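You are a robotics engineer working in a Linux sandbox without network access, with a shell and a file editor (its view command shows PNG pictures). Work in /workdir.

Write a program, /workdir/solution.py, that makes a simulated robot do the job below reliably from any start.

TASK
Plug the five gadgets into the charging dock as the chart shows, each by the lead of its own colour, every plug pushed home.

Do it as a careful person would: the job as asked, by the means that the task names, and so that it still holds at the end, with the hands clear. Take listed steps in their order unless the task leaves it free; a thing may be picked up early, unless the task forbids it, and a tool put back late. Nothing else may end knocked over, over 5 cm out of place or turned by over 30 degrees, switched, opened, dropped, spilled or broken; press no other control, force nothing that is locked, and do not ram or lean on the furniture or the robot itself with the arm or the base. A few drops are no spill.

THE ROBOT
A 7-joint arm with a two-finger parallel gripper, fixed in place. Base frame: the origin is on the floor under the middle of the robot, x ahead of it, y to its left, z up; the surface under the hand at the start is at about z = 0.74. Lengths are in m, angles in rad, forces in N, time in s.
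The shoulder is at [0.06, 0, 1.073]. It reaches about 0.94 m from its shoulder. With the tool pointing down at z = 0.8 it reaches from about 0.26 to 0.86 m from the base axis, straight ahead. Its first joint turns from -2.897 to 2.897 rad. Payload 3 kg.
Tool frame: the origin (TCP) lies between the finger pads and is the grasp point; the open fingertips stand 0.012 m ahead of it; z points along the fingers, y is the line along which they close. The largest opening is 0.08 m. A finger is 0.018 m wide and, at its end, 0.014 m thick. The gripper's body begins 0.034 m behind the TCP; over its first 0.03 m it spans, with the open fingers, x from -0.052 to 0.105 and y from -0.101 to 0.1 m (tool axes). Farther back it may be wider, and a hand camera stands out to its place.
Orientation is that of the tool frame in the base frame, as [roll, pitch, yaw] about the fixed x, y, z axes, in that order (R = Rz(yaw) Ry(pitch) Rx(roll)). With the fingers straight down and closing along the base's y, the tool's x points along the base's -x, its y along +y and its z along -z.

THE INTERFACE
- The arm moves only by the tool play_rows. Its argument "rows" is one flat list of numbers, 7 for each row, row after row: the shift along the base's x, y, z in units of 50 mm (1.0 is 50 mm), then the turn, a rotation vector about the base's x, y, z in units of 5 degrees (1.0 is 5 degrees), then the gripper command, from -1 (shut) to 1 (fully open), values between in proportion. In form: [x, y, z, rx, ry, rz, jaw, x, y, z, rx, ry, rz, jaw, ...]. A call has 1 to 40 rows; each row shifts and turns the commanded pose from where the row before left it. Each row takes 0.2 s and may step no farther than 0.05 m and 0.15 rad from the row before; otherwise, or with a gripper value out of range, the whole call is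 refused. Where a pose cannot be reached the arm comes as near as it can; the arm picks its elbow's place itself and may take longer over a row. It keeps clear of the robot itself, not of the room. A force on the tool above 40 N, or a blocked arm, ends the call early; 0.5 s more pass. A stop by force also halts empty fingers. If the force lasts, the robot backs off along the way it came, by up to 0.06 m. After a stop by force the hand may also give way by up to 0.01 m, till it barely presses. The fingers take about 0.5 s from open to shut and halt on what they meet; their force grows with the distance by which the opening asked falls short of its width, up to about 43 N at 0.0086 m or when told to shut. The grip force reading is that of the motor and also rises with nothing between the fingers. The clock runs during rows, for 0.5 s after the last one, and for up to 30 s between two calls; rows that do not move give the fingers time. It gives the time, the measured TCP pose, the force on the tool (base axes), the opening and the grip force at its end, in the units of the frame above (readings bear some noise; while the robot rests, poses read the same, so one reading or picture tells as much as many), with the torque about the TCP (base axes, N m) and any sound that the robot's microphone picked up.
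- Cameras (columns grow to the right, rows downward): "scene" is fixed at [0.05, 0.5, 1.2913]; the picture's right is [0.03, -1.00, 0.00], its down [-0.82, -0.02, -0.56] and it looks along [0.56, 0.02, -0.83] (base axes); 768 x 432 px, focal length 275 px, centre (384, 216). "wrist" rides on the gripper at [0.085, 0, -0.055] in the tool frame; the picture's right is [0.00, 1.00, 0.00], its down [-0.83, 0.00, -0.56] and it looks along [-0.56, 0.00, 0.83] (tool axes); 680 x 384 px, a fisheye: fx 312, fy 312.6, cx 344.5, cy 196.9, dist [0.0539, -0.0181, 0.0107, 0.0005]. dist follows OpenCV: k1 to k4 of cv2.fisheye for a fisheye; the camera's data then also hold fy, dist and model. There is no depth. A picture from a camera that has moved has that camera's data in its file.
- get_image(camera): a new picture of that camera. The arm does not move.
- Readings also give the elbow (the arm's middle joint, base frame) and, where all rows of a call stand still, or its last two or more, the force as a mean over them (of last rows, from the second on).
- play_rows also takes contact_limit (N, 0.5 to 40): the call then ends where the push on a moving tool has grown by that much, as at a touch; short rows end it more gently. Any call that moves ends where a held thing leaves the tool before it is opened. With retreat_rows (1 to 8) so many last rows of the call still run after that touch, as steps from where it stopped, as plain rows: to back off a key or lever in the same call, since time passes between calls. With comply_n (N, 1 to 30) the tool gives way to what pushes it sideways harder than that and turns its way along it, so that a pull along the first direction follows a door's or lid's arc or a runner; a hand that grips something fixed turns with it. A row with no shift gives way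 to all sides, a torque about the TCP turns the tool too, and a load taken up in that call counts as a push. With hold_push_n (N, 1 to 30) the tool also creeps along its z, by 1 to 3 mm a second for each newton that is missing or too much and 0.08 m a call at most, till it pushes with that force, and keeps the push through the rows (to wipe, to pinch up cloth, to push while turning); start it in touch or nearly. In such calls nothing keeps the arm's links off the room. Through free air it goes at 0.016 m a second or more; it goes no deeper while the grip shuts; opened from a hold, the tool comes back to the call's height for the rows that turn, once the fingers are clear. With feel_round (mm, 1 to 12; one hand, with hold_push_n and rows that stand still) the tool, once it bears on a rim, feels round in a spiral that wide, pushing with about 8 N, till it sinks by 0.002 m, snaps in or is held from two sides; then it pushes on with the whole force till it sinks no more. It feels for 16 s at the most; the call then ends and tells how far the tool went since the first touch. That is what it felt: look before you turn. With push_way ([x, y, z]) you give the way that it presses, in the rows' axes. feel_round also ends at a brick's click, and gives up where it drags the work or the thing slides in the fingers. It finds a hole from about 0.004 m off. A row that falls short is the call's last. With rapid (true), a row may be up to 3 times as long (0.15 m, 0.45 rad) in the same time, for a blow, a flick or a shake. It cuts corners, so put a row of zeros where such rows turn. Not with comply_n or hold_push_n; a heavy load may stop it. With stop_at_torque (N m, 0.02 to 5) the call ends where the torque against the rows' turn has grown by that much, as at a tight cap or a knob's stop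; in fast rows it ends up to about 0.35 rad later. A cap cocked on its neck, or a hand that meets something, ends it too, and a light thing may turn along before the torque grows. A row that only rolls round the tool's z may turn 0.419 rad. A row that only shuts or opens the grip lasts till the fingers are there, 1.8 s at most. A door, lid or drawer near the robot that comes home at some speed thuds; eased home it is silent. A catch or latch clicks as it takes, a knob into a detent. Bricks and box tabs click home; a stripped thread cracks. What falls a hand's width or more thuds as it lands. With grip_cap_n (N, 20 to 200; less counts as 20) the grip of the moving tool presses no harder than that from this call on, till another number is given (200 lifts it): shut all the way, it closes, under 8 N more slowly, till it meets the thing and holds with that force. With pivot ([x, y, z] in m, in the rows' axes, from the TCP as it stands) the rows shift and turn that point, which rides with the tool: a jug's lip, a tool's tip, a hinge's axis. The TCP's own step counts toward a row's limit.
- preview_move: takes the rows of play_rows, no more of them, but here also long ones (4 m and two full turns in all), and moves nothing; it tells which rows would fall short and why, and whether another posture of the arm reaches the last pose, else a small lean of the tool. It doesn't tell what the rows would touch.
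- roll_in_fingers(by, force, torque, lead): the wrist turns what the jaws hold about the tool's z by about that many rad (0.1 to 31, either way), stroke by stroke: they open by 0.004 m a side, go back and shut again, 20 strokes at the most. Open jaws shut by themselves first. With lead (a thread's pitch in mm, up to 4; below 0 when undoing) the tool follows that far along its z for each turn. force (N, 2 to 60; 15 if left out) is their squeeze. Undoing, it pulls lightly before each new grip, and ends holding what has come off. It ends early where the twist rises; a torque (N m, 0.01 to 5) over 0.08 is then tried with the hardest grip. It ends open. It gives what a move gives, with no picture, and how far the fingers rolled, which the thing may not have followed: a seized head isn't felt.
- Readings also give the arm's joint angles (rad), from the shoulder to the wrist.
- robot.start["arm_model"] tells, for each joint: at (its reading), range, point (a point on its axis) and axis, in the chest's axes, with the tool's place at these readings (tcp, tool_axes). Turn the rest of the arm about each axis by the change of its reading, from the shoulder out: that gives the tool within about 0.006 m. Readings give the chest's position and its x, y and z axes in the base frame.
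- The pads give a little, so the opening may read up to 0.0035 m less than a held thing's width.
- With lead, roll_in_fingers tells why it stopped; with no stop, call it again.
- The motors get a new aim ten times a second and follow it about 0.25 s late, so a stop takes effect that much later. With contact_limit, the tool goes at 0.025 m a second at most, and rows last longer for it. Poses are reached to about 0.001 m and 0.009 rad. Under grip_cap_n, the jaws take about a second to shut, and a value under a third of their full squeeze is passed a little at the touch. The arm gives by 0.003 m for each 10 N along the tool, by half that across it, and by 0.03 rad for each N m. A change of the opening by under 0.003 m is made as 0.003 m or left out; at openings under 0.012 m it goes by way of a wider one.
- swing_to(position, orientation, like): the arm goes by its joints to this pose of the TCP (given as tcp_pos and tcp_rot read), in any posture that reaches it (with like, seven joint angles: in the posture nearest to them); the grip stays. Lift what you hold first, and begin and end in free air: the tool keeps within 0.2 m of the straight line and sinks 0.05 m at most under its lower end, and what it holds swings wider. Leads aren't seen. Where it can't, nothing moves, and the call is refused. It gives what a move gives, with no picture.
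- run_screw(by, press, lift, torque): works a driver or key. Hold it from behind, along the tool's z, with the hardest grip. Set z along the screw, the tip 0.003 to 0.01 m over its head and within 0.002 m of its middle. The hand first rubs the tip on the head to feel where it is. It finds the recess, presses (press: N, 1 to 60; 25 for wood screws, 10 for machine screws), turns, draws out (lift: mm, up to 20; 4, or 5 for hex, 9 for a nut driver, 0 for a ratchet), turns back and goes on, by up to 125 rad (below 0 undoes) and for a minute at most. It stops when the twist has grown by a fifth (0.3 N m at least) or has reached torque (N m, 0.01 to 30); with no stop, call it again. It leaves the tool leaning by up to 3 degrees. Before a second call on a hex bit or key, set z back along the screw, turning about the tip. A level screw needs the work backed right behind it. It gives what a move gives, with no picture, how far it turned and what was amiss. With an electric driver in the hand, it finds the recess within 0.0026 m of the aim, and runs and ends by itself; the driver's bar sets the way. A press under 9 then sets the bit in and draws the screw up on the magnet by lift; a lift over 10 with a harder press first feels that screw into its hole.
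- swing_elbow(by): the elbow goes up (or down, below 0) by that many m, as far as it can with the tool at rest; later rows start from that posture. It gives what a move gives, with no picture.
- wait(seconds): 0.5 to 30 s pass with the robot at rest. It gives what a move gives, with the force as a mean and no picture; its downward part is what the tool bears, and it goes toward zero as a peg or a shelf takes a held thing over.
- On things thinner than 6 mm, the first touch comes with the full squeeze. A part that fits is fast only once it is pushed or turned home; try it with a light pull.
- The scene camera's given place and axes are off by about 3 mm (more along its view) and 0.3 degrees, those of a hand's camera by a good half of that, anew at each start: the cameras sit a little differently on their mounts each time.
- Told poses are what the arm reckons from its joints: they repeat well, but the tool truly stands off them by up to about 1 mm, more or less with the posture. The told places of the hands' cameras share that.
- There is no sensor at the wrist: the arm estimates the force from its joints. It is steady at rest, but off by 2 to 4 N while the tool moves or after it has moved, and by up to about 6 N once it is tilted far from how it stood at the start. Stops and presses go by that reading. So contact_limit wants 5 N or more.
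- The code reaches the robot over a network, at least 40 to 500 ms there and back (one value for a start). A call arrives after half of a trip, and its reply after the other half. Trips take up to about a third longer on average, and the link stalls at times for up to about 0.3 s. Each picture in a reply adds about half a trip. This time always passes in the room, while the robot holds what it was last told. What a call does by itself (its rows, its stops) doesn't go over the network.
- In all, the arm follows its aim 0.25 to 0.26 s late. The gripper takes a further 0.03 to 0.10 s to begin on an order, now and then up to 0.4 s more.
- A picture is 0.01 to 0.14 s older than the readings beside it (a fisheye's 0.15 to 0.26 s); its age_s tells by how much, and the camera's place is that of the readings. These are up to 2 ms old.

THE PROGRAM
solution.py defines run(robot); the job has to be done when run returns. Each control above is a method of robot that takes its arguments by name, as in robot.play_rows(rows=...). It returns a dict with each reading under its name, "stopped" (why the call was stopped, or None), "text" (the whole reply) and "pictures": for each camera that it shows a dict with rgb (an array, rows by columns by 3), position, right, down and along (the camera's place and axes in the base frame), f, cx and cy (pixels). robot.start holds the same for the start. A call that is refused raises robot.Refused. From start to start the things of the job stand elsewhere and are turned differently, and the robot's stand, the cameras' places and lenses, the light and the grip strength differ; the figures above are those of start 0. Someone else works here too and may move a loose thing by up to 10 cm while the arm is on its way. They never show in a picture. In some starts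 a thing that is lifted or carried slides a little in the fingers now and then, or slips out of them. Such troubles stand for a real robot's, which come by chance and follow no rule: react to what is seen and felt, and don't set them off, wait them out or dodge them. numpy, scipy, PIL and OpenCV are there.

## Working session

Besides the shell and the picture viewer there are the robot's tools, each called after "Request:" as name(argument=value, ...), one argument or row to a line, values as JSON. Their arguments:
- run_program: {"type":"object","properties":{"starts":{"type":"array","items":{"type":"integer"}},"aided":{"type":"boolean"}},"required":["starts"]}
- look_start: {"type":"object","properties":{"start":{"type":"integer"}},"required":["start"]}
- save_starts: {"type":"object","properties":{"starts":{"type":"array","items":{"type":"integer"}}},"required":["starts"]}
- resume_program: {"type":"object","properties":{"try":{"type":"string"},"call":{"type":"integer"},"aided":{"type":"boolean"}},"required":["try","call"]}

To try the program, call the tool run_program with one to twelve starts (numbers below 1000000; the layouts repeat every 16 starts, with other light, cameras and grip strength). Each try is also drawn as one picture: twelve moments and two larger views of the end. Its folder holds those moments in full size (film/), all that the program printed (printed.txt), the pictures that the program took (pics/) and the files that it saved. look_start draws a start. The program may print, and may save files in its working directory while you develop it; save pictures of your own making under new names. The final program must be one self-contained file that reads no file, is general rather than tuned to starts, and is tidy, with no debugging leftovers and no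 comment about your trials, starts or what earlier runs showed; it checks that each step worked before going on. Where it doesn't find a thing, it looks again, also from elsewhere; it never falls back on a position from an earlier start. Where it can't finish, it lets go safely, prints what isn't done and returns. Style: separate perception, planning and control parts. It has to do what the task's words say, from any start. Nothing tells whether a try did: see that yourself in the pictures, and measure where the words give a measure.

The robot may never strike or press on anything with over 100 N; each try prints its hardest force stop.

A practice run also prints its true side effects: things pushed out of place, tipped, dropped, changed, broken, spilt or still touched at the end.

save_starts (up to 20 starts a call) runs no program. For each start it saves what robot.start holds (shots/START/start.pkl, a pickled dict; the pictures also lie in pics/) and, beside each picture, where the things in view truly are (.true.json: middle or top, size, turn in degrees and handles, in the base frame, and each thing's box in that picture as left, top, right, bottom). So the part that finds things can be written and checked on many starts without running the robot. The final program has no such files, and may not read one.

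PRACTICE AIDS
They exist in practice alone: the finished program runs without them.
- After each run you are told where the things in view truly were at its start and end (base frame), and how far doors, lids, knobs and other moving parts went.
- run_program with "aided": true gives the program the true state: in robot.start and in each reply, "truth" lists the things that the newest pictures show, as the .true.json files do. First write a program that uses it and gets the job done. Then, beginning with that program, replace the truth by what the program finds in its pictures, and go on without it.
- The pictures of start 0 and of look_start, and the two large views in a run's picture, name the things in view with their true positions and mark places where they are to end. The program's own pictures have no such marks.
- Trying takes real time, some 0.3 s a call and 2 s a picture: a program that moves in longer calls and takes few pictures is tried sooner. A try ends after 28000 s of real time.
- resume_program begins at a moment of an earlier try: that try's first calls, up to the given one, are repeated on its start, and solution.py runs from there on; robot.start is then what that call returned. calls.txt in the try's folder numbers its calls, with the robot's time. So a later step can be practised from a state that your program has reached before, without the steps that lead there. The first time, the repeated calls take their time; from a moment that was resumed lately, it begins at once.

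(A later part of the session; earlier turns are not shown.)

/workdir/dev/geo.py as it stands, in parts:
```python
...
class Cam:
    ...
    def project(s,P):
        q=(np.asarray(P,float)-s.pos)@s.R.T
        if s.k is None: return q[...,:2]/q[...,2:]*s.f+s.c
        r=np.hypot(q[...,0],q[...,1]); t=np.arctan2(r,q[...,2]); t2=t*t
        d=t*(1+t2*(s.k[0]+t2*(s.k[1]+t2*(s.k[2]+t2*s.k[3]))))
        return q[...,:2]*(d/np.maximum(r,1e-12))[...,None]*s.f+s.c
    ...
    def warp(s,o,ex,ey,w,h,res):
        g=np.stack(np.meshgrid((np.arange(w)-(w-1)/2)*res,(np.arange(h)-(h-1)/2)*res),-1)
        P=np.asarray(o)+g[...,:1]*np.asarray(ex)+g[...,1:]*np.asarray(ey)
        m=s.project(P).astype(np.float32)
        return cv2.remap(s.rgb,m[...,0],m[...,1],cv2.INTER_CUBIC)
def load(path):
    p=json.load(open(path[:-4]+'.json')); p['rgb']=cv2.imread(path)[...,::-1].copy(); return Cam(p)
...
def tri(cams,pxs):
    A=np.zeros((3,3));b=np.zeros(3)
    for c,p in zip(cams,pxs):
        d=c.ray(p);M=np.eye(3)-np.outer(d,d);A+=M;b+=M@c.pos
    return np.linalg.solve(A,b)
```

View /workdir/dev/a.png

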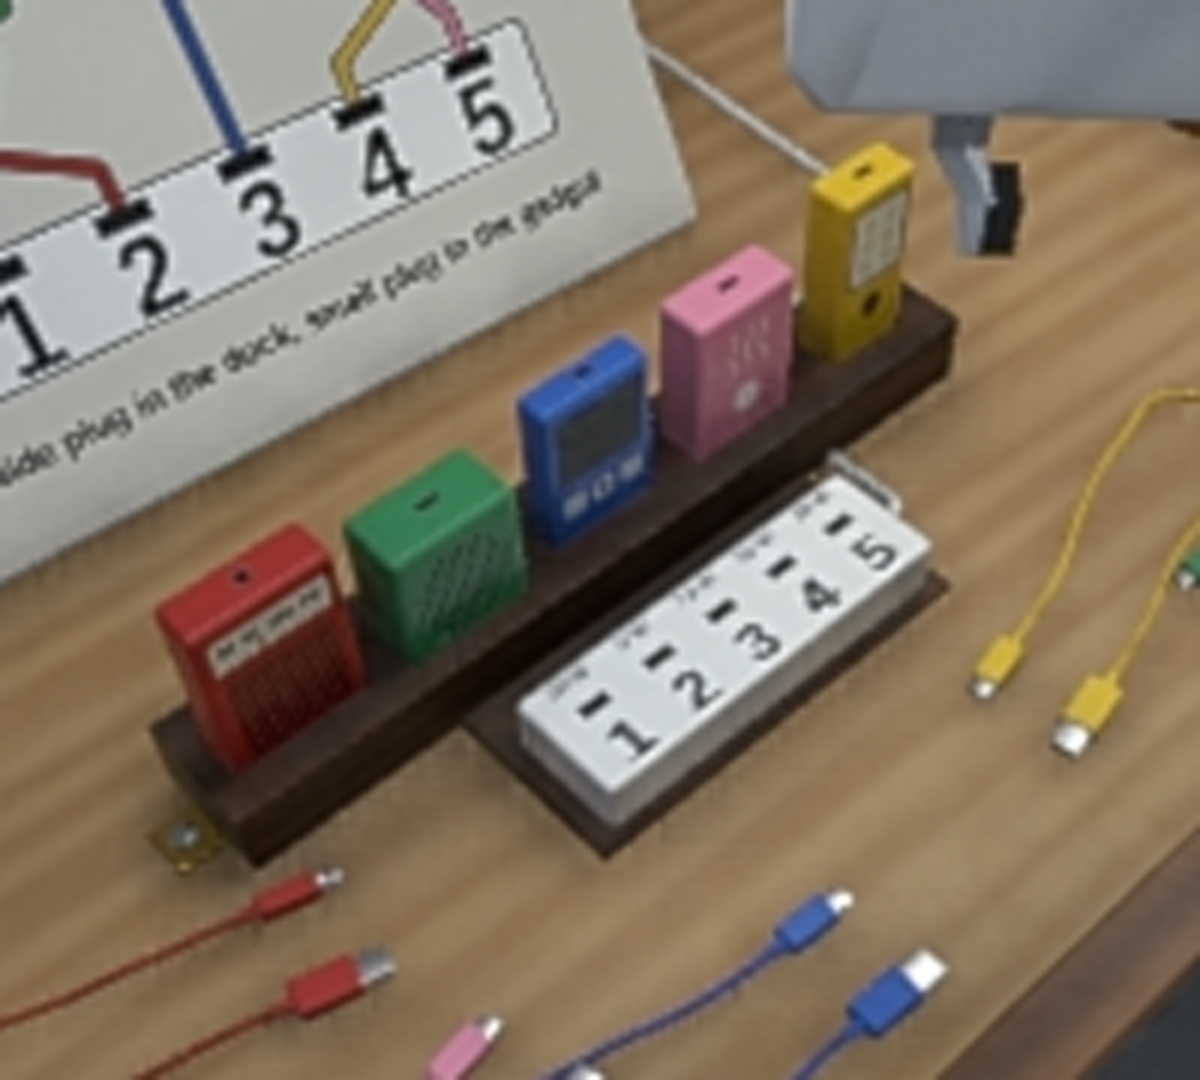

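```bash
cd /workdir && cat > dev/base.py <<'EOF'
import numpy as np, cv2, pickle, time
from scipy.spatial.transform import Rotation as Rot
np.set_printoptions(precision=4,suppress=True,linewidth=200)
Z=np.array([0,0,1.])
def unit(v): v=np.asarray(v,float); return v/np.linalg.norm(v)
def frame(xh,tilt):
    """tool x points horizontally along xh when tilt=0; tilt>0 swings the fingers toward xh"""
    xh=unit([xh[0],xh[1],0]); t=np.radians(tilt)
    z=-Z*np.cos(t)+xh*np.sin(t); x=xh*np.cos(t)+Z*np.sin(t)
    return np.column_stack([x,np.cross(z,x),z])
class Arm:
    def __init__(s,robot):
        s.r=robot; s.jaw=1; s.take(robot.start)
    def take(s,o):
        s.o=o; s.p=np.array(o['tcp_pos']); s.R=Rot.from_euler('xyz',o['tcp_rot']).as_matrix(); return o
    def rows(s,p,R,jaw=None,step=0.045,astep=0.14,p0=None,R0=None):
        if jaw is not None: s.jaw=jaw
        d=np.asarray(p)-(s.p if p0 is None else p0); w=Rot.from_matrix(R@(s.R if R0 is None else R0).T).as_rotvec()
        n=int(max(1,np.ceil(np.linalg.norm(d)/step),np.ceil(np.linalg.norm(w)/astep)))
        return [list(d/n/0.05)+list(np.degrees(w)/n/5)+[s.jaw]]*n
    def play(s,rows,**k):
        for i in range(0,len(rows),40):
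            o=s.take(s.r.play_rows(rows=[float(v) for r in rows[i:i+40] for v in r],**k))
        return o
    def go(s,p,R=None,jaw=None,step=0.045,astep=0.14,**k):
        R=s.R if R is None else R
        o=s.play(s.rows(p,R,jaw,step,astep),**k)
        print('go',np.asarray(p),'err mm',(s.p-p)*1000,'deg',np.degrees(Rot.from_matrix(s.R@R.T).as_rotvec()),o['stopped'],'F',o['wrist_force'],'w',o['gripper_width'],'q',o['joint angles'],'t',o['time'])
        return o
CAM=np.array([0.085,0,-0.055]); ALONG=unit([-0.562,0,0.827])
def view(target,xh,tilt,dist):
    R=frame(xh,tilt); return np.asarray(target)-R@ALONG*dist-R@CAM,R
EOF
cat > dev/e1.py <<'EOF'
def run(robot):
    a=Arm(robot)
    print(robot.start.get('truth'))
    n=unit([1,1,0]); d=unit([1,-1,0]); D=np.array([0.46,0.495,0.775])
    def shot(p,R,both=False):
        o=a.go(p,R); 
        print(list(o['pictures']))
        if 'wrist' not in o['pictures']: o=robot.get_image(camera='wrist')
        if both: robot.get_image(camera='scene')
        return o
    o=shot(*view(D,-n,0,0.25))
    print(o['text']); print(o.keys())
    shot(*view(D,-n,0,0.16),True)
    shot(*view(D,-n,20,0.22))
    G=np.array([0.529,0.557,0.848])
    shot(*view(G,-n,10,0.2))
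    shot(*view(G+d*0.12,-n,10,0.16))
    shot(*view(G-d*0.12,-n,10,0.16))
    P=np.array([0.333,0.452,0.744])
    a.go(P+Z*0.2,frame(-n,0))
    shot(*view(P,-n,30,0.14),True)
    P=np.array([0.335,0.65,0.744])
    a.go(P+Z*0.1,frame(-n,0))
    shot(*view(P,-n,10,0.14),True)
    P=np.array([0.46,0.36,0.744])
    a.go(a.p+Z*0.1)
    a.go(P+Z*0.15,frame(-n,0))
    shot(*view(P,-n,25,0.14),True)
    a.go(P+Z*0.1,frame(-d,0))
    shot(*view(P,-d,0,0.13),True)
EOF
cat dev/base.py dev/e1.py > solution.py
```

```text
(no output)
```

Request:
run_program(
  starts=[0],
  aided=true,
)

```text
start 0: the program ran to its end; ended at 31 s after 30 calls; force stops 0; side effects: none; picture: runs/002_start0/film.png
truly, at the start (base frame, m): red lead middle [0.278, 0.75, 0.742]; wide red plug middle [0.317, 0.641, 0.744], turned 37.0 degrees; small red plug middle [0.354, 0.662, 0.745], turned -69.0 degrees; green lead middle [0.581, 0.187, 0.742]; wide green plug middle [0.497, 0.266, 0.744], turned -110.0 degrees; small green plug middle [0.532, 0.29, 0.744], turned 124.0 degrees; blue lead middle [0.259, 0.536, 0.743]; wide blue plug middle [0.318, 0.437, 0.744], turned 20.0 degrees; small blue plug middle [0.348, 0.467, 0.744], turned -56.0 degrees; pink lead middle [0.187, 0.64, 0.742]; wide pink plug middle [0.267, 0.556, 0.744], turned -26.0 degrees; small pink plug middle [0.291, 0.591, 0.744], turned -36.0 degrees; yellow lead middle [0.561, 0.315, 0.742]; wide yellow plug middle [0.45, 0.351, 0.744], turned 142.0 degrees; small yellow plug middle [0.474, 0.385, 0.744], turned 143.0 degrees; music player middle [0.529, 0.557, 0.798], turned -45.0 degrees
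truly, at the end (base frame, m): red lead middle [0.278, 0.75, 0.742]; wide red plug middle [0.317, 0.641, 0.744], turned 37.0 degrees; small red plug middle [0.354, 0.662, 0.745], turned -69.0 degrees; green lead middle [0.581, 0.187, 0.742]; wide green plug middle [0.497, 0.266, 0.744], turned -110.0 degrees; small green plug middle [0.532, 0.29, 0.744], turned 124.0 degrees; blue lead middle [0.259, 0.536, 0.743]; wide blue plug middle [0.318, 0.437, 0.744], turned 20.0 degrees; small blue plug middle [0.348, 0.467, 0.744], turned -56.0 degrees; pink lead middle [0.187, 0.64, 0.742]; wide pink plug middle [0.267, 0.556, 0.744], turned -26.0 degrees; small pink plug middle [0.291, 0.591, 0.744], turned -36.0 degrees; yellow lead middle [0.561, 0.315, 0.742]; wide yellow plug middle [0.45, 0.351, 0.744], turned 142.0 degrees; small yellow plug middle [0.474, 0.385, 0.744], turned 143.0 degrees; hand warmer middle [0.584, 0.502, 0.797], turned -45.0 degrees
.4565 0.4915 0.8523] err mm [0.5862 0.8862 0.465 ] deg [-0.1049 -0.1861  0.0683] None F [-0.9, 0.3, 0.6] w 0.0799 q [0.824, 0.545, 0.072, 1.899, -0.063, 0.7, 0.147] t 3.4
[]
go [0.465  0.5    0.9075] err mm [-0.8206 -0.5206 -0.6244] deg [ 0.2252 -0.1046 -0.3064] None F [0.5, 0.1, -0.4] w 0.0799 q [0.81, 0.674, 0.093, 1.468, -0.019, 1.346, 0.119] t 5.0
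[]
go [0.5235 0.5515 0.9615] err mm [ 0.2312 -0.4688 -0.2014] deg [-0.0419 -0.0851  0.027 ] None F [0.3, 0.1, 0.4] w 0.0799 q [0.813, 0.784, 0.084, 1.152, -0.045, 1.384, 0.105] t 6.7
[]
go [0.6199 0.4782 0.925 ] err mm [ 0.7846 -0.5098 -0.0162] deg [-0.0021 -0.0452  0.017 ] None F [0.9, -0.6, -0.2] w 0.0799 q [0.679, 0.895, 0.052, 1.047, -0.054, 1.375, -0.056] t 8.3
[]
go [0.4502 0.6479 0.925 ] err mm [-1.5098  0.8846 -0.5162] deg [-0.2852  0.1577  0.1418] None F [0.6, 0.6, 0.2] w 0.0799 q [0.967, 1.035, 0.115, 0.801, -0.058, 1.484, 0.258] t 10.4
[]
go [0.333 0.452 0.944] err mm [ 0.5 -0.2  0.1] deg [-0.0646 -0.0645 -0.1034] None F [-1.1, 0.1, 0.3] w 0.0799 q [0.915, 0.117, 0.112, 2.279, -0.021, 0.745, 0.258] t 12.8
go [0.3584 0.4774 0.7935] err mm [-0.0583 -0.4583 -0.0929] deg [-0.0935  0.3445  0.0796] None F [1.3, 0.5, -0.5] w 0.0799 q [0.878, 0.742, 0.117, 1.686, 0.024, 1.237, 0.185] t 14.2
[]
go [0.335 0.65  0.844] err mm [ 1.5 -0.1 -0.9] deg [ 0.2262 -0.179  -0.218 ] None F [0.2, -0.6, 0.6] w 0.0799 q [1.103, 0.759, 0.079, 1.548, -0.077, 0.833, 0.431] t 17.0
go [0.3469 0.6619 0.8028] err mm [-1.8595  0.2405  0.5263] deg [-0.0017 -0.1257 -0.2023] None F [0.3, 0.3, 0.2] w 0.0799 q [1.077, 0.983, 0.106, 1.222, -0.033, 1.103, 0.379] t 18.9
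[]
go [0.345  0.6621 0.9033] err mm [-0.3 -0.5  0. ] deg [ 0.0807 -0.0813 -0.    ] None F [-0.3, 0.1, 1.0] w 0.0799 q [1.068, 0.827, 0.12, 1.23, -0.03, 1.246, 0.386] t 20.5
go [0.46  0.36  0.894] err mm [ 0.8  1.4 -0.5] deg [-0.0171  0.1455  0.4694] None F [-0.2, -0.2, 0.8] w 0.0799 q [0.695, 0.246, 0.038, 2.257, -0.012, 0.642, -0.052] t 23.5
go [0.4822 0.3822 0.7964] err mm [ 0.0883 -0.8117 -0.0301] deg [-0.1994 -0.0645  0.2129] None F [-0.6, 0.9, -0.1] w 0.0799 q [0.747, 0.698, -0.007, 1.744, -0.019, 1.136, -0.033] t 25.7
[]
go [0.46  0.36  0.844] err mm [-0.1  0.1  1.1] deg [ 0.1864 -0.348   0.1038] None F [-0.8, 0.7, -0.5] w 0.0799 q [1.011, 0.36, -0.265, 2.267, 0.183, 0.525, 1.389] t 29.4
go [0.4684 0.3516 0.7965] err mm [0.263  0.437  0.0778] deg [-0.1449  0.1462 -0.5268] None F [-0.4, -0.2, 1.0] w 0.0799 q [0.99, 0.485, -0.251, 2.234, 0.271, 0.454, 1.314] t 30.4
[]
```

```bash
cd /workdir && ls runs/002_start0 runs/002_start0/pics runs/002_start0/film; head -c 9000 runs/002_start0/printed.txt | tail -c 6500 | cut -c1-600; head -12 runs/002_start0/calls.txt | cut -c1-250
```

```text
runs/002_start0:
calls.txt
film
film.png
pics
printed.txt
solution.py

runs/002_start0/film:
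00_0s.png
01_4s.png
02_4s.png
03_10s.png
04_15s.png
05_19s.png
06_19s.png
07_26s.png
08_26s.png
09_31s.png
10_31s.png
11_31s.png

runs/002_start0/pics:
000_scene.json
000_scene.png
000_wrist.json
000_wrist.png
002_wrist.json
002_wrist.png
004_wrist.json
004_wrist.png
005_scene.json
005_scene.png
007_wrist.json
007_wrist.png
009_wrist.json
009_wrist.png
011_wrist.json
011_wrist.png
014_wrist.json
014_wrist.png
017_wrist.json
017_wrist.png
018_scene.json
018_scene.png
021_wrist.json
021_wrist.png
022_scene.json
022_scene.png
027_wrist.json
027_wrist.png
028_scene.json
028_scene.png
031_wrist.json
031_wrist.png
032_scene.json
032_scene.png
[{'name': 'red lead', 'centre': [0.278, 0.75, 0.742], 'corners': [[0.223, 0.809, 0.742], [0.307, 0.658, 0.744], [0.344, 0.678, 0.745], [0.252, 0.828, 0.742]], 'top_z': 0.745}, {'name': 'wide red plug', 'centre': [0.317, 0.641, 0.744], 'size': [0.009, 0.016, 0.046], 'yaw': 37.0, 'tilt': 90, 'foot_top_z': [0.74, 0.749]}, {'name': 'small red plug', 'centre': [0.354, 0.662, 0.745], 'size': [0.01, 0.01, 0.042], 'yaw': -69.0, 'tilt': 90, 'foot_top_z': [0.74, 0.75]}, {'name': 'green lead', 'centre': [0.581, 0.187, 0.742], 'corners': [[0.509, 0.25, 0.744], [0.614, 0.112, 0.742], [0.641, 0.131, 0.742],
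go [0.4207 0.4557 0.9268] err mm [-0.0443 -0.5443 -0.1735] deg [0.1047 0.1862 0.1829] None F [-0.2, -0.5, 1.1] w 0.0799 q [0.819, 0.284, 0.084, 2.091, -0.03, 0.77, 0.131] t 1.9
[]
taken
dict_keys(['stopped', 'text', 'taken', 'truth', 'pictures'])
go [0.4565 0.4915 0.8523] err mm [0.5862 0.8862 0.465 ] deg [-0.1049 -0.1861  0.0683] None F [-0.9, 0.3, 0.6] w 0.0799 q [0.824, 0.545, 0.072, 1.899, -0.063, 0.7, 0.147] t 3.4
[]
go [0.465  0.5    0.9075] err mm [-0.8206 -0.5206 -0.6244] deg [ 0.2252 -0.1046 -0.3064] None F [0.5, 0.1, -0.4] w 0.0799 q [0.81, 0.674, 0.093, 1.468, -0.019, 1.346, 0.119] t 5.0
[]
go [0.5235 0.5515 0.9615] err mm [ 0.2312 -0.4688 -0.2014] deg [-0.0419 -0.0851  0.027 ] None F [0.3, 0.1, 0.4] w 0.0799 q [0.813, 0.784, 0.084, 1.152, -0.045, 1.384, 0.105] t 6.7
[]
go [0.6199 0.4782 0.925 ] err mm [ 0.7846 -0.5098 -0.0162] deg [-0.0021 -0.0452  0.017 ] None F [0.9, -0.6, -0.2] w 0.0799 q [0.679, 0.895, 0.052, 1.047, -0.054, 1.375, -0.056] t 8.3
[]
go [0.4502 0.6479 0.925 ] err mm [-1.5098  0.8846 -0.5162] deg [-0.2852  0.1577  0.1418] None F [0.6, 0.6, 0.2] w 0.0799 q [0.967, 1.035, 0.115, 0.801, -0.058, 1.484, 0.258] t 10.4
[]
go [0.333 0.452 0.944] err mm [ 0.5 -0.2  0.1] deg [-0.0646 -0.0645 -0.1034] None F [-1.1, 0.1, 0.3] w 0.0799 q [0.915, 0.117, 0.112, 2.279, -0.021, 0.745, 0.258] t 12.8
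go [0.3584 0.4774 0.7935] err mm [-0.0583 -0.4583 -0.0929] deg [-0.0935  0.3445  0.0796] None F [1.3, 0.5, -0.5] w 0.0799 q [0.878, 0.742, 0.117, 1.686, 0.024, 1.237, 0.185] t 14.2
[]
go [0.335 0.65  0.844] err mm [ 1.5 -0.1 -0.9] deg [ 0.2262 -0.179  -0.218 ] None F [0.2, -0.6, 0.6] w 0.0799 q [1.103, 0.759, 0.079, 1.548, -0.077, 0.833, 0.431] t 17.0
go [0.3469 0.6619 0.8028] err mm [-1.8595  0.2405  0.5263] deg [-0.0017 -0.1257 -0.2023] None F [0.3, 0.3, 0.2] w 0.0799 q [1.077, 0.983, 0.106, 1.222, -0.033, 1.103, 0.379] t 18.9
[]
go [0.345  0.6621 0.9033] err mm [-0.3 -0.5  0. ] deg [ 0.0807 -0.0813 -0.    ] None F [-0.3, 0.1, 1.0] w 0.0799 q [1.068, 0.827, 0.12, 1.23, -0.03, 1.246, 0.386] t 20.5
go [0.46  0.36  0.894] err mm [ 0.8  1.4 -0.5] deg [-0.0171  0.1455  0.4694] None F [-0.2, -0.2, 0.8] w 0.0799 q [0.695, 0.246, 0.038, 2.257, -0.012, 0.642, -0.052] t 23.5
go [0.4822 0.3822 0.7964] err mm [ 0.0883 -0.8117 -0.0301] deg [-0.1994 -0.0645  0.2129] None F [-0.6, 0.9, -0.1] w 0.0799 q [0.747, 0.698, -0.007, 1.744, -0.019, 1.136, -0.033] t 25.7
[]
go [0.46  0.36  0.844] err mm [-0.1  0.1  1.1] deg [ 0.1864 -0.348   0.1038] None F [-0.8, 0.7, -0.5] w 0.0799 q [1.011, 0.36, -0.265, 2.267, 0.183, 0.525, 1.389] t 29.4
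go [0.4684 0.3516 0.7965] err mm [0.263  0.437  0.0778] deg [-0.1449  0.1462 -0.5268] None F [-0.4, -0.2, 1.0] w 0.0799 q [0.99, 0.485, -0.251, 2.234, 0.271, 0.454, 1.314] t 30.4
[]
1 1.9 s play_rows
2 2.1 s get_image
3 3.4 s play_rows
4 3.5 s get_image
5 3.7 s get_image
6 5.0 s play_rows
7 5.2 s get_image
8 6.7 s play_rows
9 6.9 s get_image
10 8.3 s play_rows
11 8.4 s get_image
12 10.4 s play_rows
```

View /workdir/runs/002_start0/film.png

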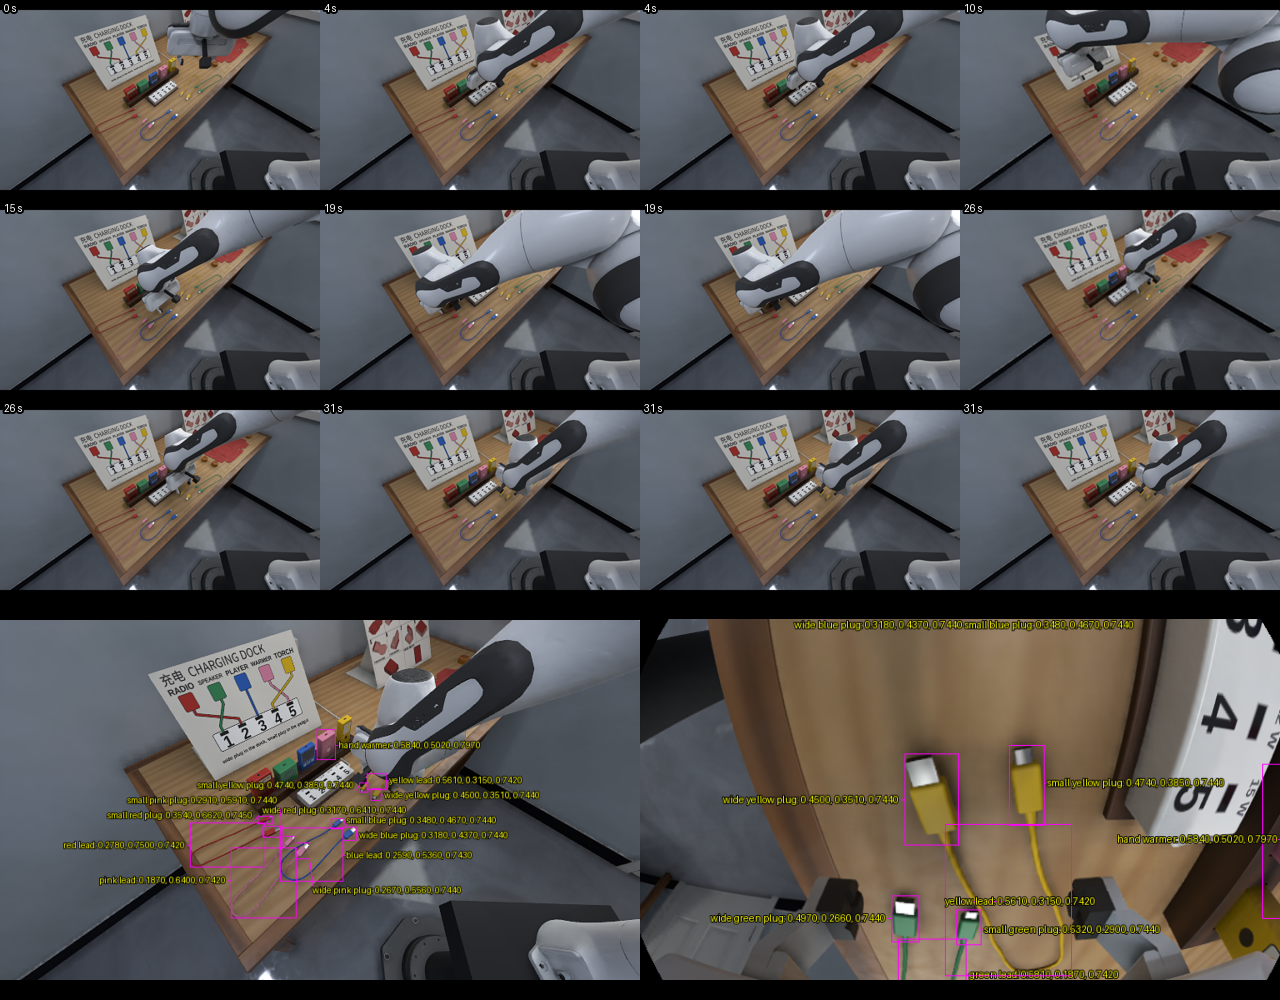

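```bash
cd /workdir/dev && cat > mont.py <<'EOF'
import sys,cv2,numpy as np
def mont(ims,cols,path,scale=1):
    h=max(i.shape[0] for i in ims);w=max(i.shape[1] for i in ims)
    rows=(len(ims)+cols-1)//cols
    M=np.zeros((rows*h,cols*w,3),np.uint8)
    for k,i in enumerate(ims):
        if i.ndim==2: i=np.dstack([i]*3)
        M[k//cols*h:k//cols*h+i.shape[0],k%cols*w:k%cols*w+i.shape[1]]=i
    if scale!=1: M=cv2.resize(M,None,fx=scale,fy=scale,interpolation=cv2.INTER_CUBIC if scale>1 else cv2.INTER_AREA)
    cv2.imwrite(path,M)
if __name__=='__main__':
    ims=[]
    for p in sys.argv[3:]:
        i=cv2.imread(p); cv2.putText(i,p.split('/')[-1][:-4],(3,12),0,0.45,(255,255,0),1); ims.append(i)
    mont(ims,int(sys.argv[1]),'/workdir/dev/a.png',float(sys.argv[2]))
EOF
cd ../runs/002_start0/pics; python3 ../../../dev/mont.py 2 1.2 004_wrist.png 007_wrist.png 011_wrist.png 014_wrist.png; cp ../../../dev/a.png ../../../dev/b.png;  python3 ../../../dev/mont.py 2 1.2 017_wrist.png 021_wrist.png 027_wrist.png 031_wrist.png
```

```text
(no output)
```

View /workdir/dev/b.png

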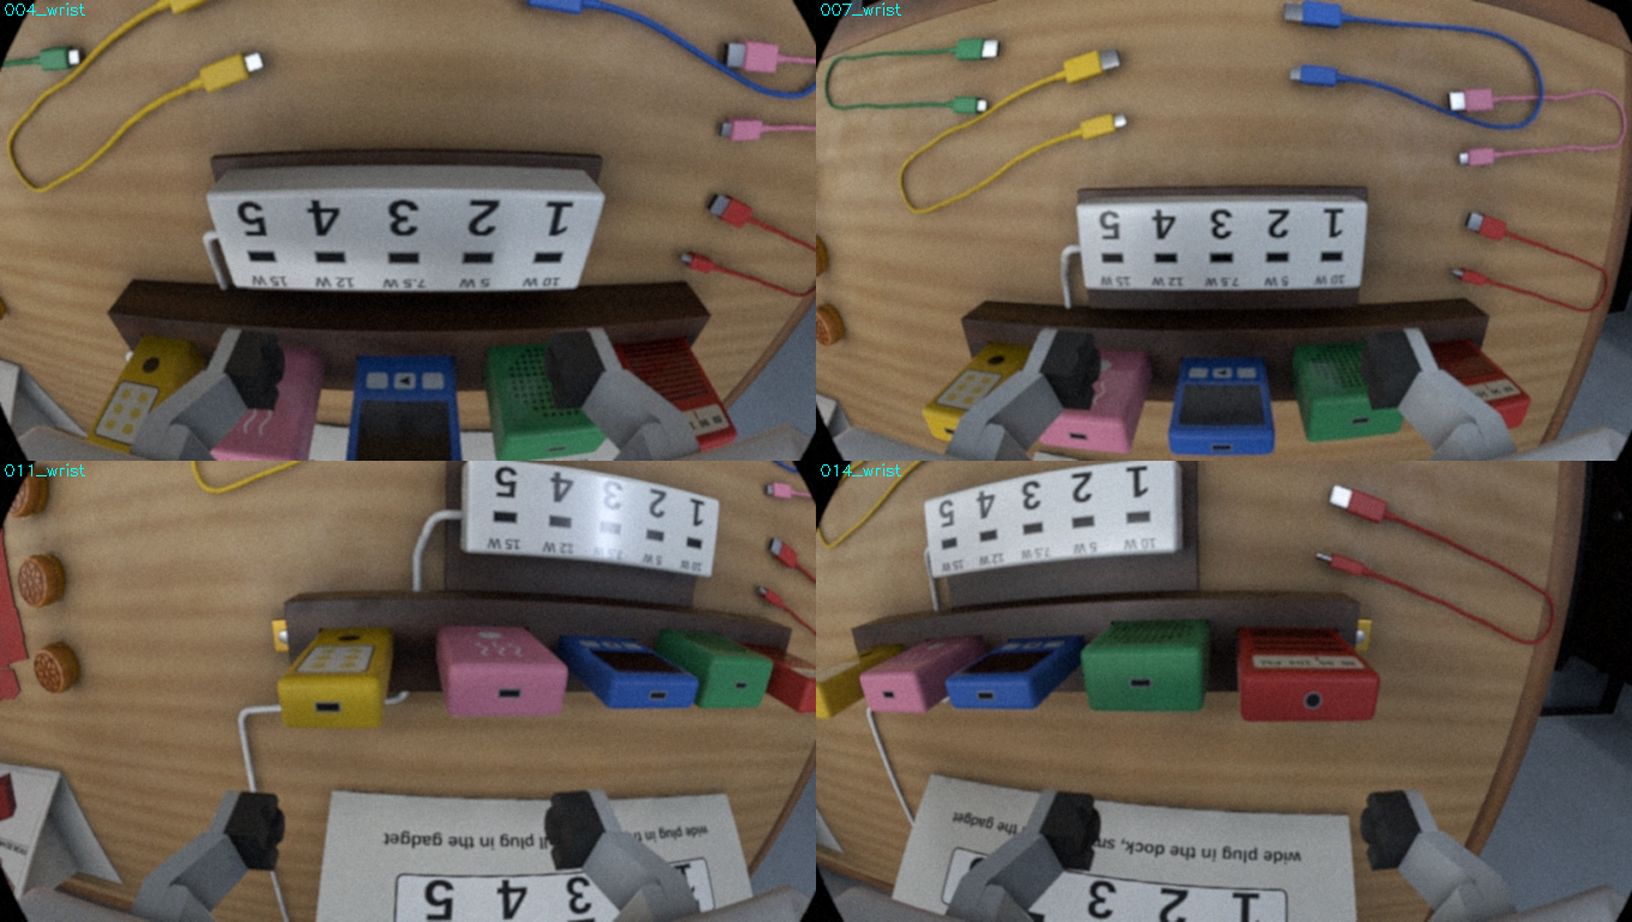

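View /workdir/dev/a.png

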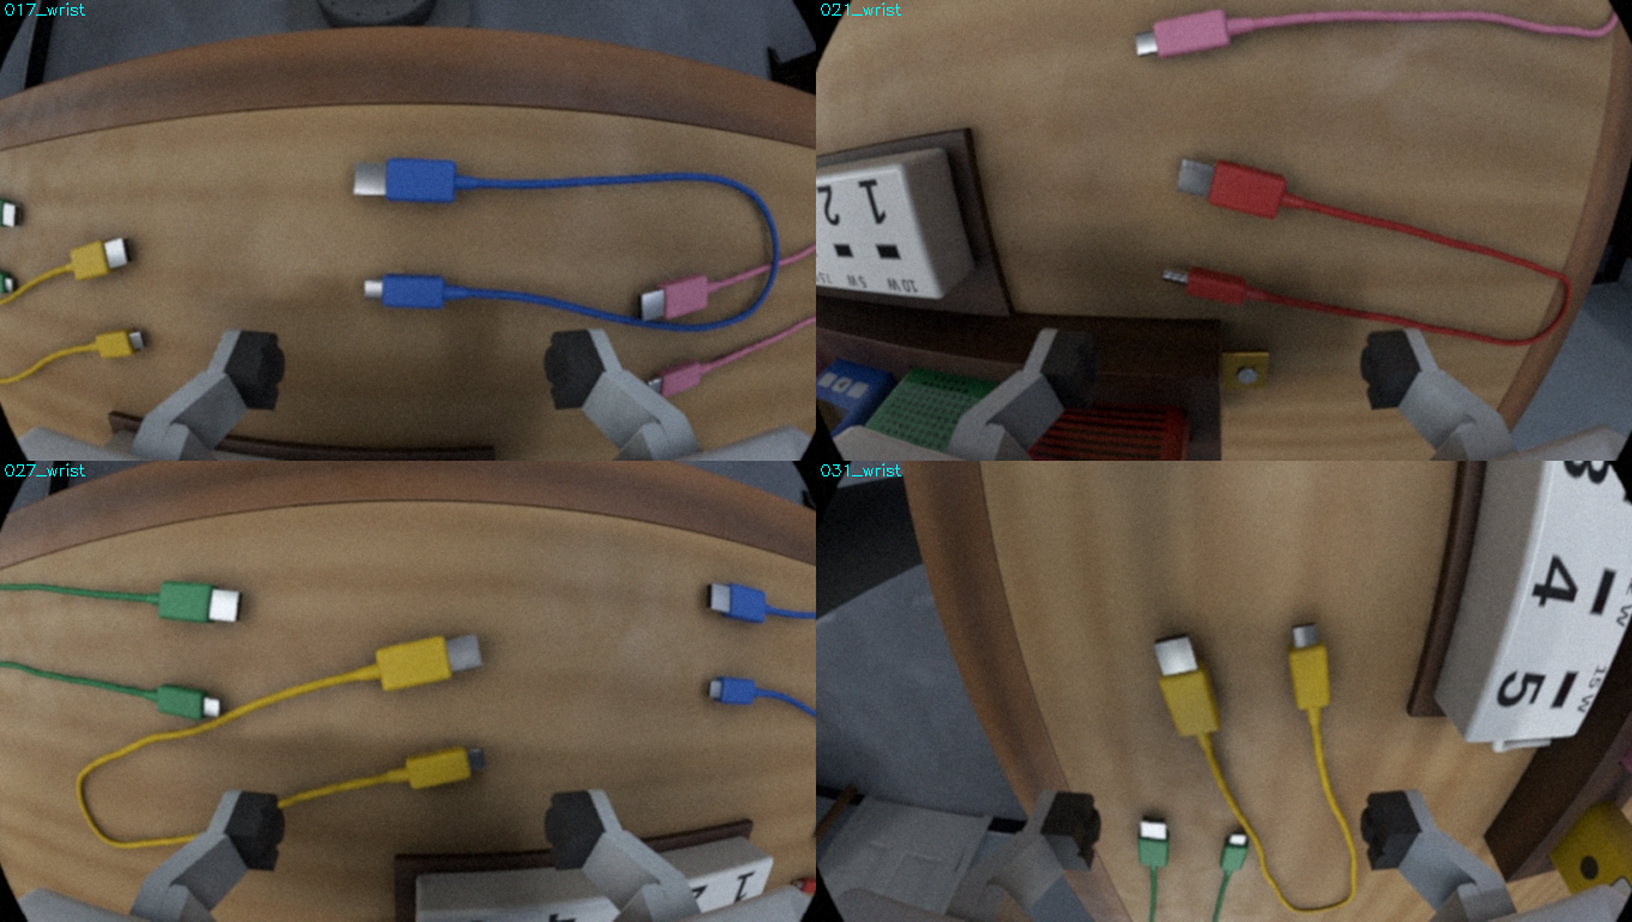

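```bash
cd /workdir/dev && cat > m1.py <<'EOF'
from geo import *
from mont import mont
P='../runs/002_start0/pics/'
c={k:load(P+f'{k:03d}_wrist.png') for k in [2,4,7,9,11,14,17,21,27,31]}
def blob(cam,px,r=9):
    g=cam.rgb.astype(float).mean(2); x,y=int(px[0]),int(px[1])
    w=g[y-r:y+r+1,x-2*r:x+2*r+1]; t=(w.min()+np.median(w))/2
    m=(w<t).astype(np.uint8); n,l,st,ce=cv2.connectedComponentsWithStats(m)
    k=min(range(1,n),key=lambda i:np.hypot(ce[i][0]-2*r,ce[i][1]-r))
    return ce[k]+[x-2*r,y-r]
s4=[(549,258),(478,258),(403,258),(330,257),(262,257)]
s7=[(1331,257),(1277,257),(1221,258),(1165,258),(1112,258)]
s11=[(694,543),(654,535),(610,528),(560,521),(505,516)]
s14=[(1138,516),(1083,521),(1032,528),(988,535),(949,542)]
S=[]
for i in range(5):
    px=[blob(c[4],np.array(s4[i])/1.2),blob(c[7],np.array(s7[i])/1.2-[680,0]),blob(c[11],np.array(s11[i])/1.2-[0,384]),blob(c[14],np.array(s14[i])/1.2-[680,384])]
    cs=[c[4],c[7],c[11],c[14]]
    X=tri(cs,px); S.append(X); print(i+1,X,[np.round(k.project(X)-p,1) for k,p in zip(cs,px)])
S=np.array(S); print(np.linalg.norm(np.diff(S,axis=0),axis=1))
n=np.array([1,1,0])/2**.5; d=np.array([1,-1,0])/2**.5
for nm,a,b in [('pink',(509,693),(888,694)),('blue',(657,694),(985,695)),('green',(741,685),(1140,682))]:
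    X=tri([c[11],c[14]],[np.array(a)/1.2-[0,384],np.array(b)/1.2-[680,384]]); print(nm,X,(X-S[2])@d,(X-S[2])@n)
ims=[c[4].warp(S[2],d,-n,1000,350,0.0002),c[7].warp(S[2],d,-n,1000,350,0.0002)]
ims.append(c[17].warp([0.333,0.452,0.747],d,-n,1000,450,0.0001))
ims.append(c[21].warp([0.335,0.652,0.747],d,-n,1000,450,0.0001))
mont([i[...,::-1] for i in ims],2,'a.png',0.9)
EOF
python3 m1.py
```

```text
1 [0.4239 0.548  0.7717] [array([-0.4, -2. ]), array([0.4, 0.6]), array([0.7, 0.1]), array([-0.9,  0.7])]
2 [0.4478 0.5241 0.7718] [array([-0.6, -1.8]), array([0.2, 0.5]), array([0.8, 0.1]), array([-0.5,  0.6])]
3 [0.4707 0.5007 0.7745] [array([0.9, 0.6]), array([1.7, 1.1]), array([-1.8, -1.2]), array([-0.8, -0.3])]
4 [0.496  0.4763 0.7714] [array([-1.2, -1.7]), array([-0.3,  0.1]), array([1.4, 0.6]), array([-0. ,  0.6])]
5 [0.5199 0.4525 0.7718] [array([-1.4, -1.6]), array([-0.1,  0.2]), array([1.3, 0.4]), array([0. , 0.6])]
[0.0337 0.0328 0.0353 0.0337]
pink [0.5832 0.5013 0.8428] 0.07917115600618155 0.07991943448396127
blue [0.528  0.5561 0.8445] 0.0013813733103441705 0.07965742771694163
green [0.4725 0.6115 0.8297] -0.07704677706281429 0.07957405469368774
```

View /workdir/dev/a.png

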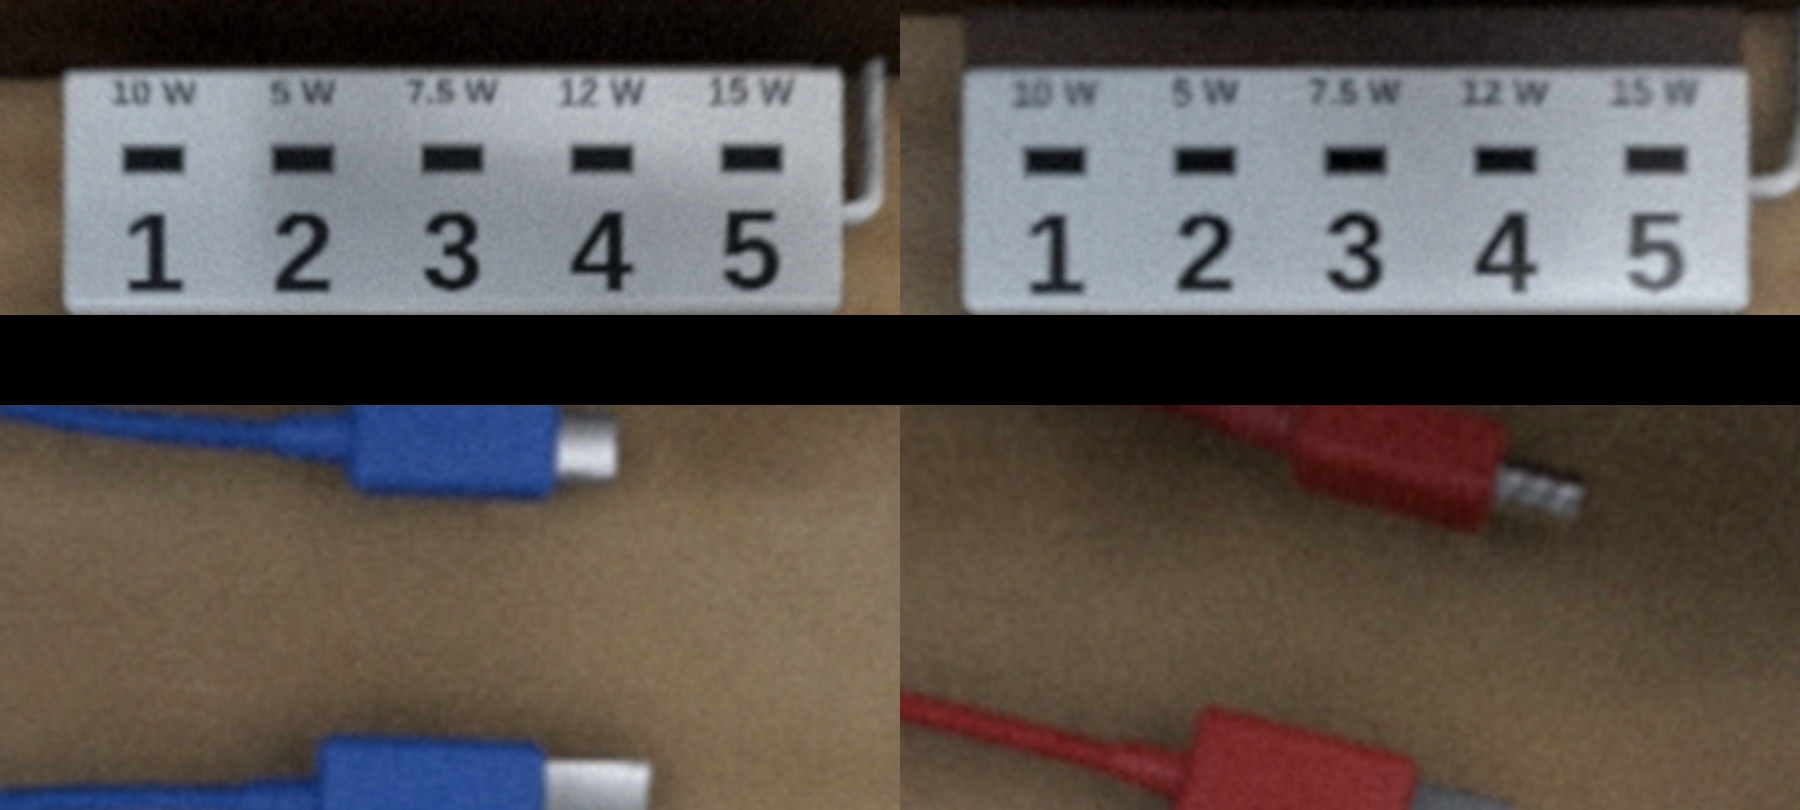

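```bash
cd /workdir/dev && cat > m2.py <<'EOF'
from geo import *
from mont import mont
P='../runs/002_start0/pics/'
c={k:load(P+f'{k:03d}_wrist.png') for k in [2,4,7,9,11,14,17,21,27,31]}
n=np.array([1,1,0])/2**.5; d=np.array([1,-1,0])/2**.5
def w(k,p,yaw,z):
    u=np.array([np.cos(np.radians(yaw)),np.sin(np.radians(yaw)),0]); v=np.cross(u,[0,0,1])
    im=c[k].warp([p[0],p[1],z],u,v,701,301,0.0001).copy()
    for i in range(0,701,50): cv2.line(im,(i,0),(i,12 if i%100!=50 else 25),(255,255,255),1)
    for i in range(0,301,50): cv2.line(im,(0,i),(12,i),(255,255,255),1)
    return im[...,::-1]
ims=[w(17,(0.318,0.437),-45,0.7465),w(17,(0.348,0.467),-45,0.746),w(21,(0.317,0.641),-62,0.7465),w(21,(0.354,0.662),-62,0.746),w(27,(0.45,0.351),150,0.7465),w(27,(0.474,0.385),143,0.746)]
mont(ims,2,'a.png',1)
ims=[]
for s,box in [(8,(520,0,768,260)),(5,(310,0,510,200)),(13,(500,220,768,432)),(14,(140,20,330,200)),(9,(90,20,230,200)),(10,(550,100,768,250))]:
    im=cv2.imread(f'../shots/{s}/pics/000_scene.png')[box[1]:box[3],box[0]:box[2]]
    f=520/max(im.shape); ims.append(cv2.resize(im,None,fx=f,fy=f,interpolation=cv2.INTER_CUBIC))
mont(ims,3,'b.png',1)
EOF
python3 m2.py
```

```text
(no output)
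```

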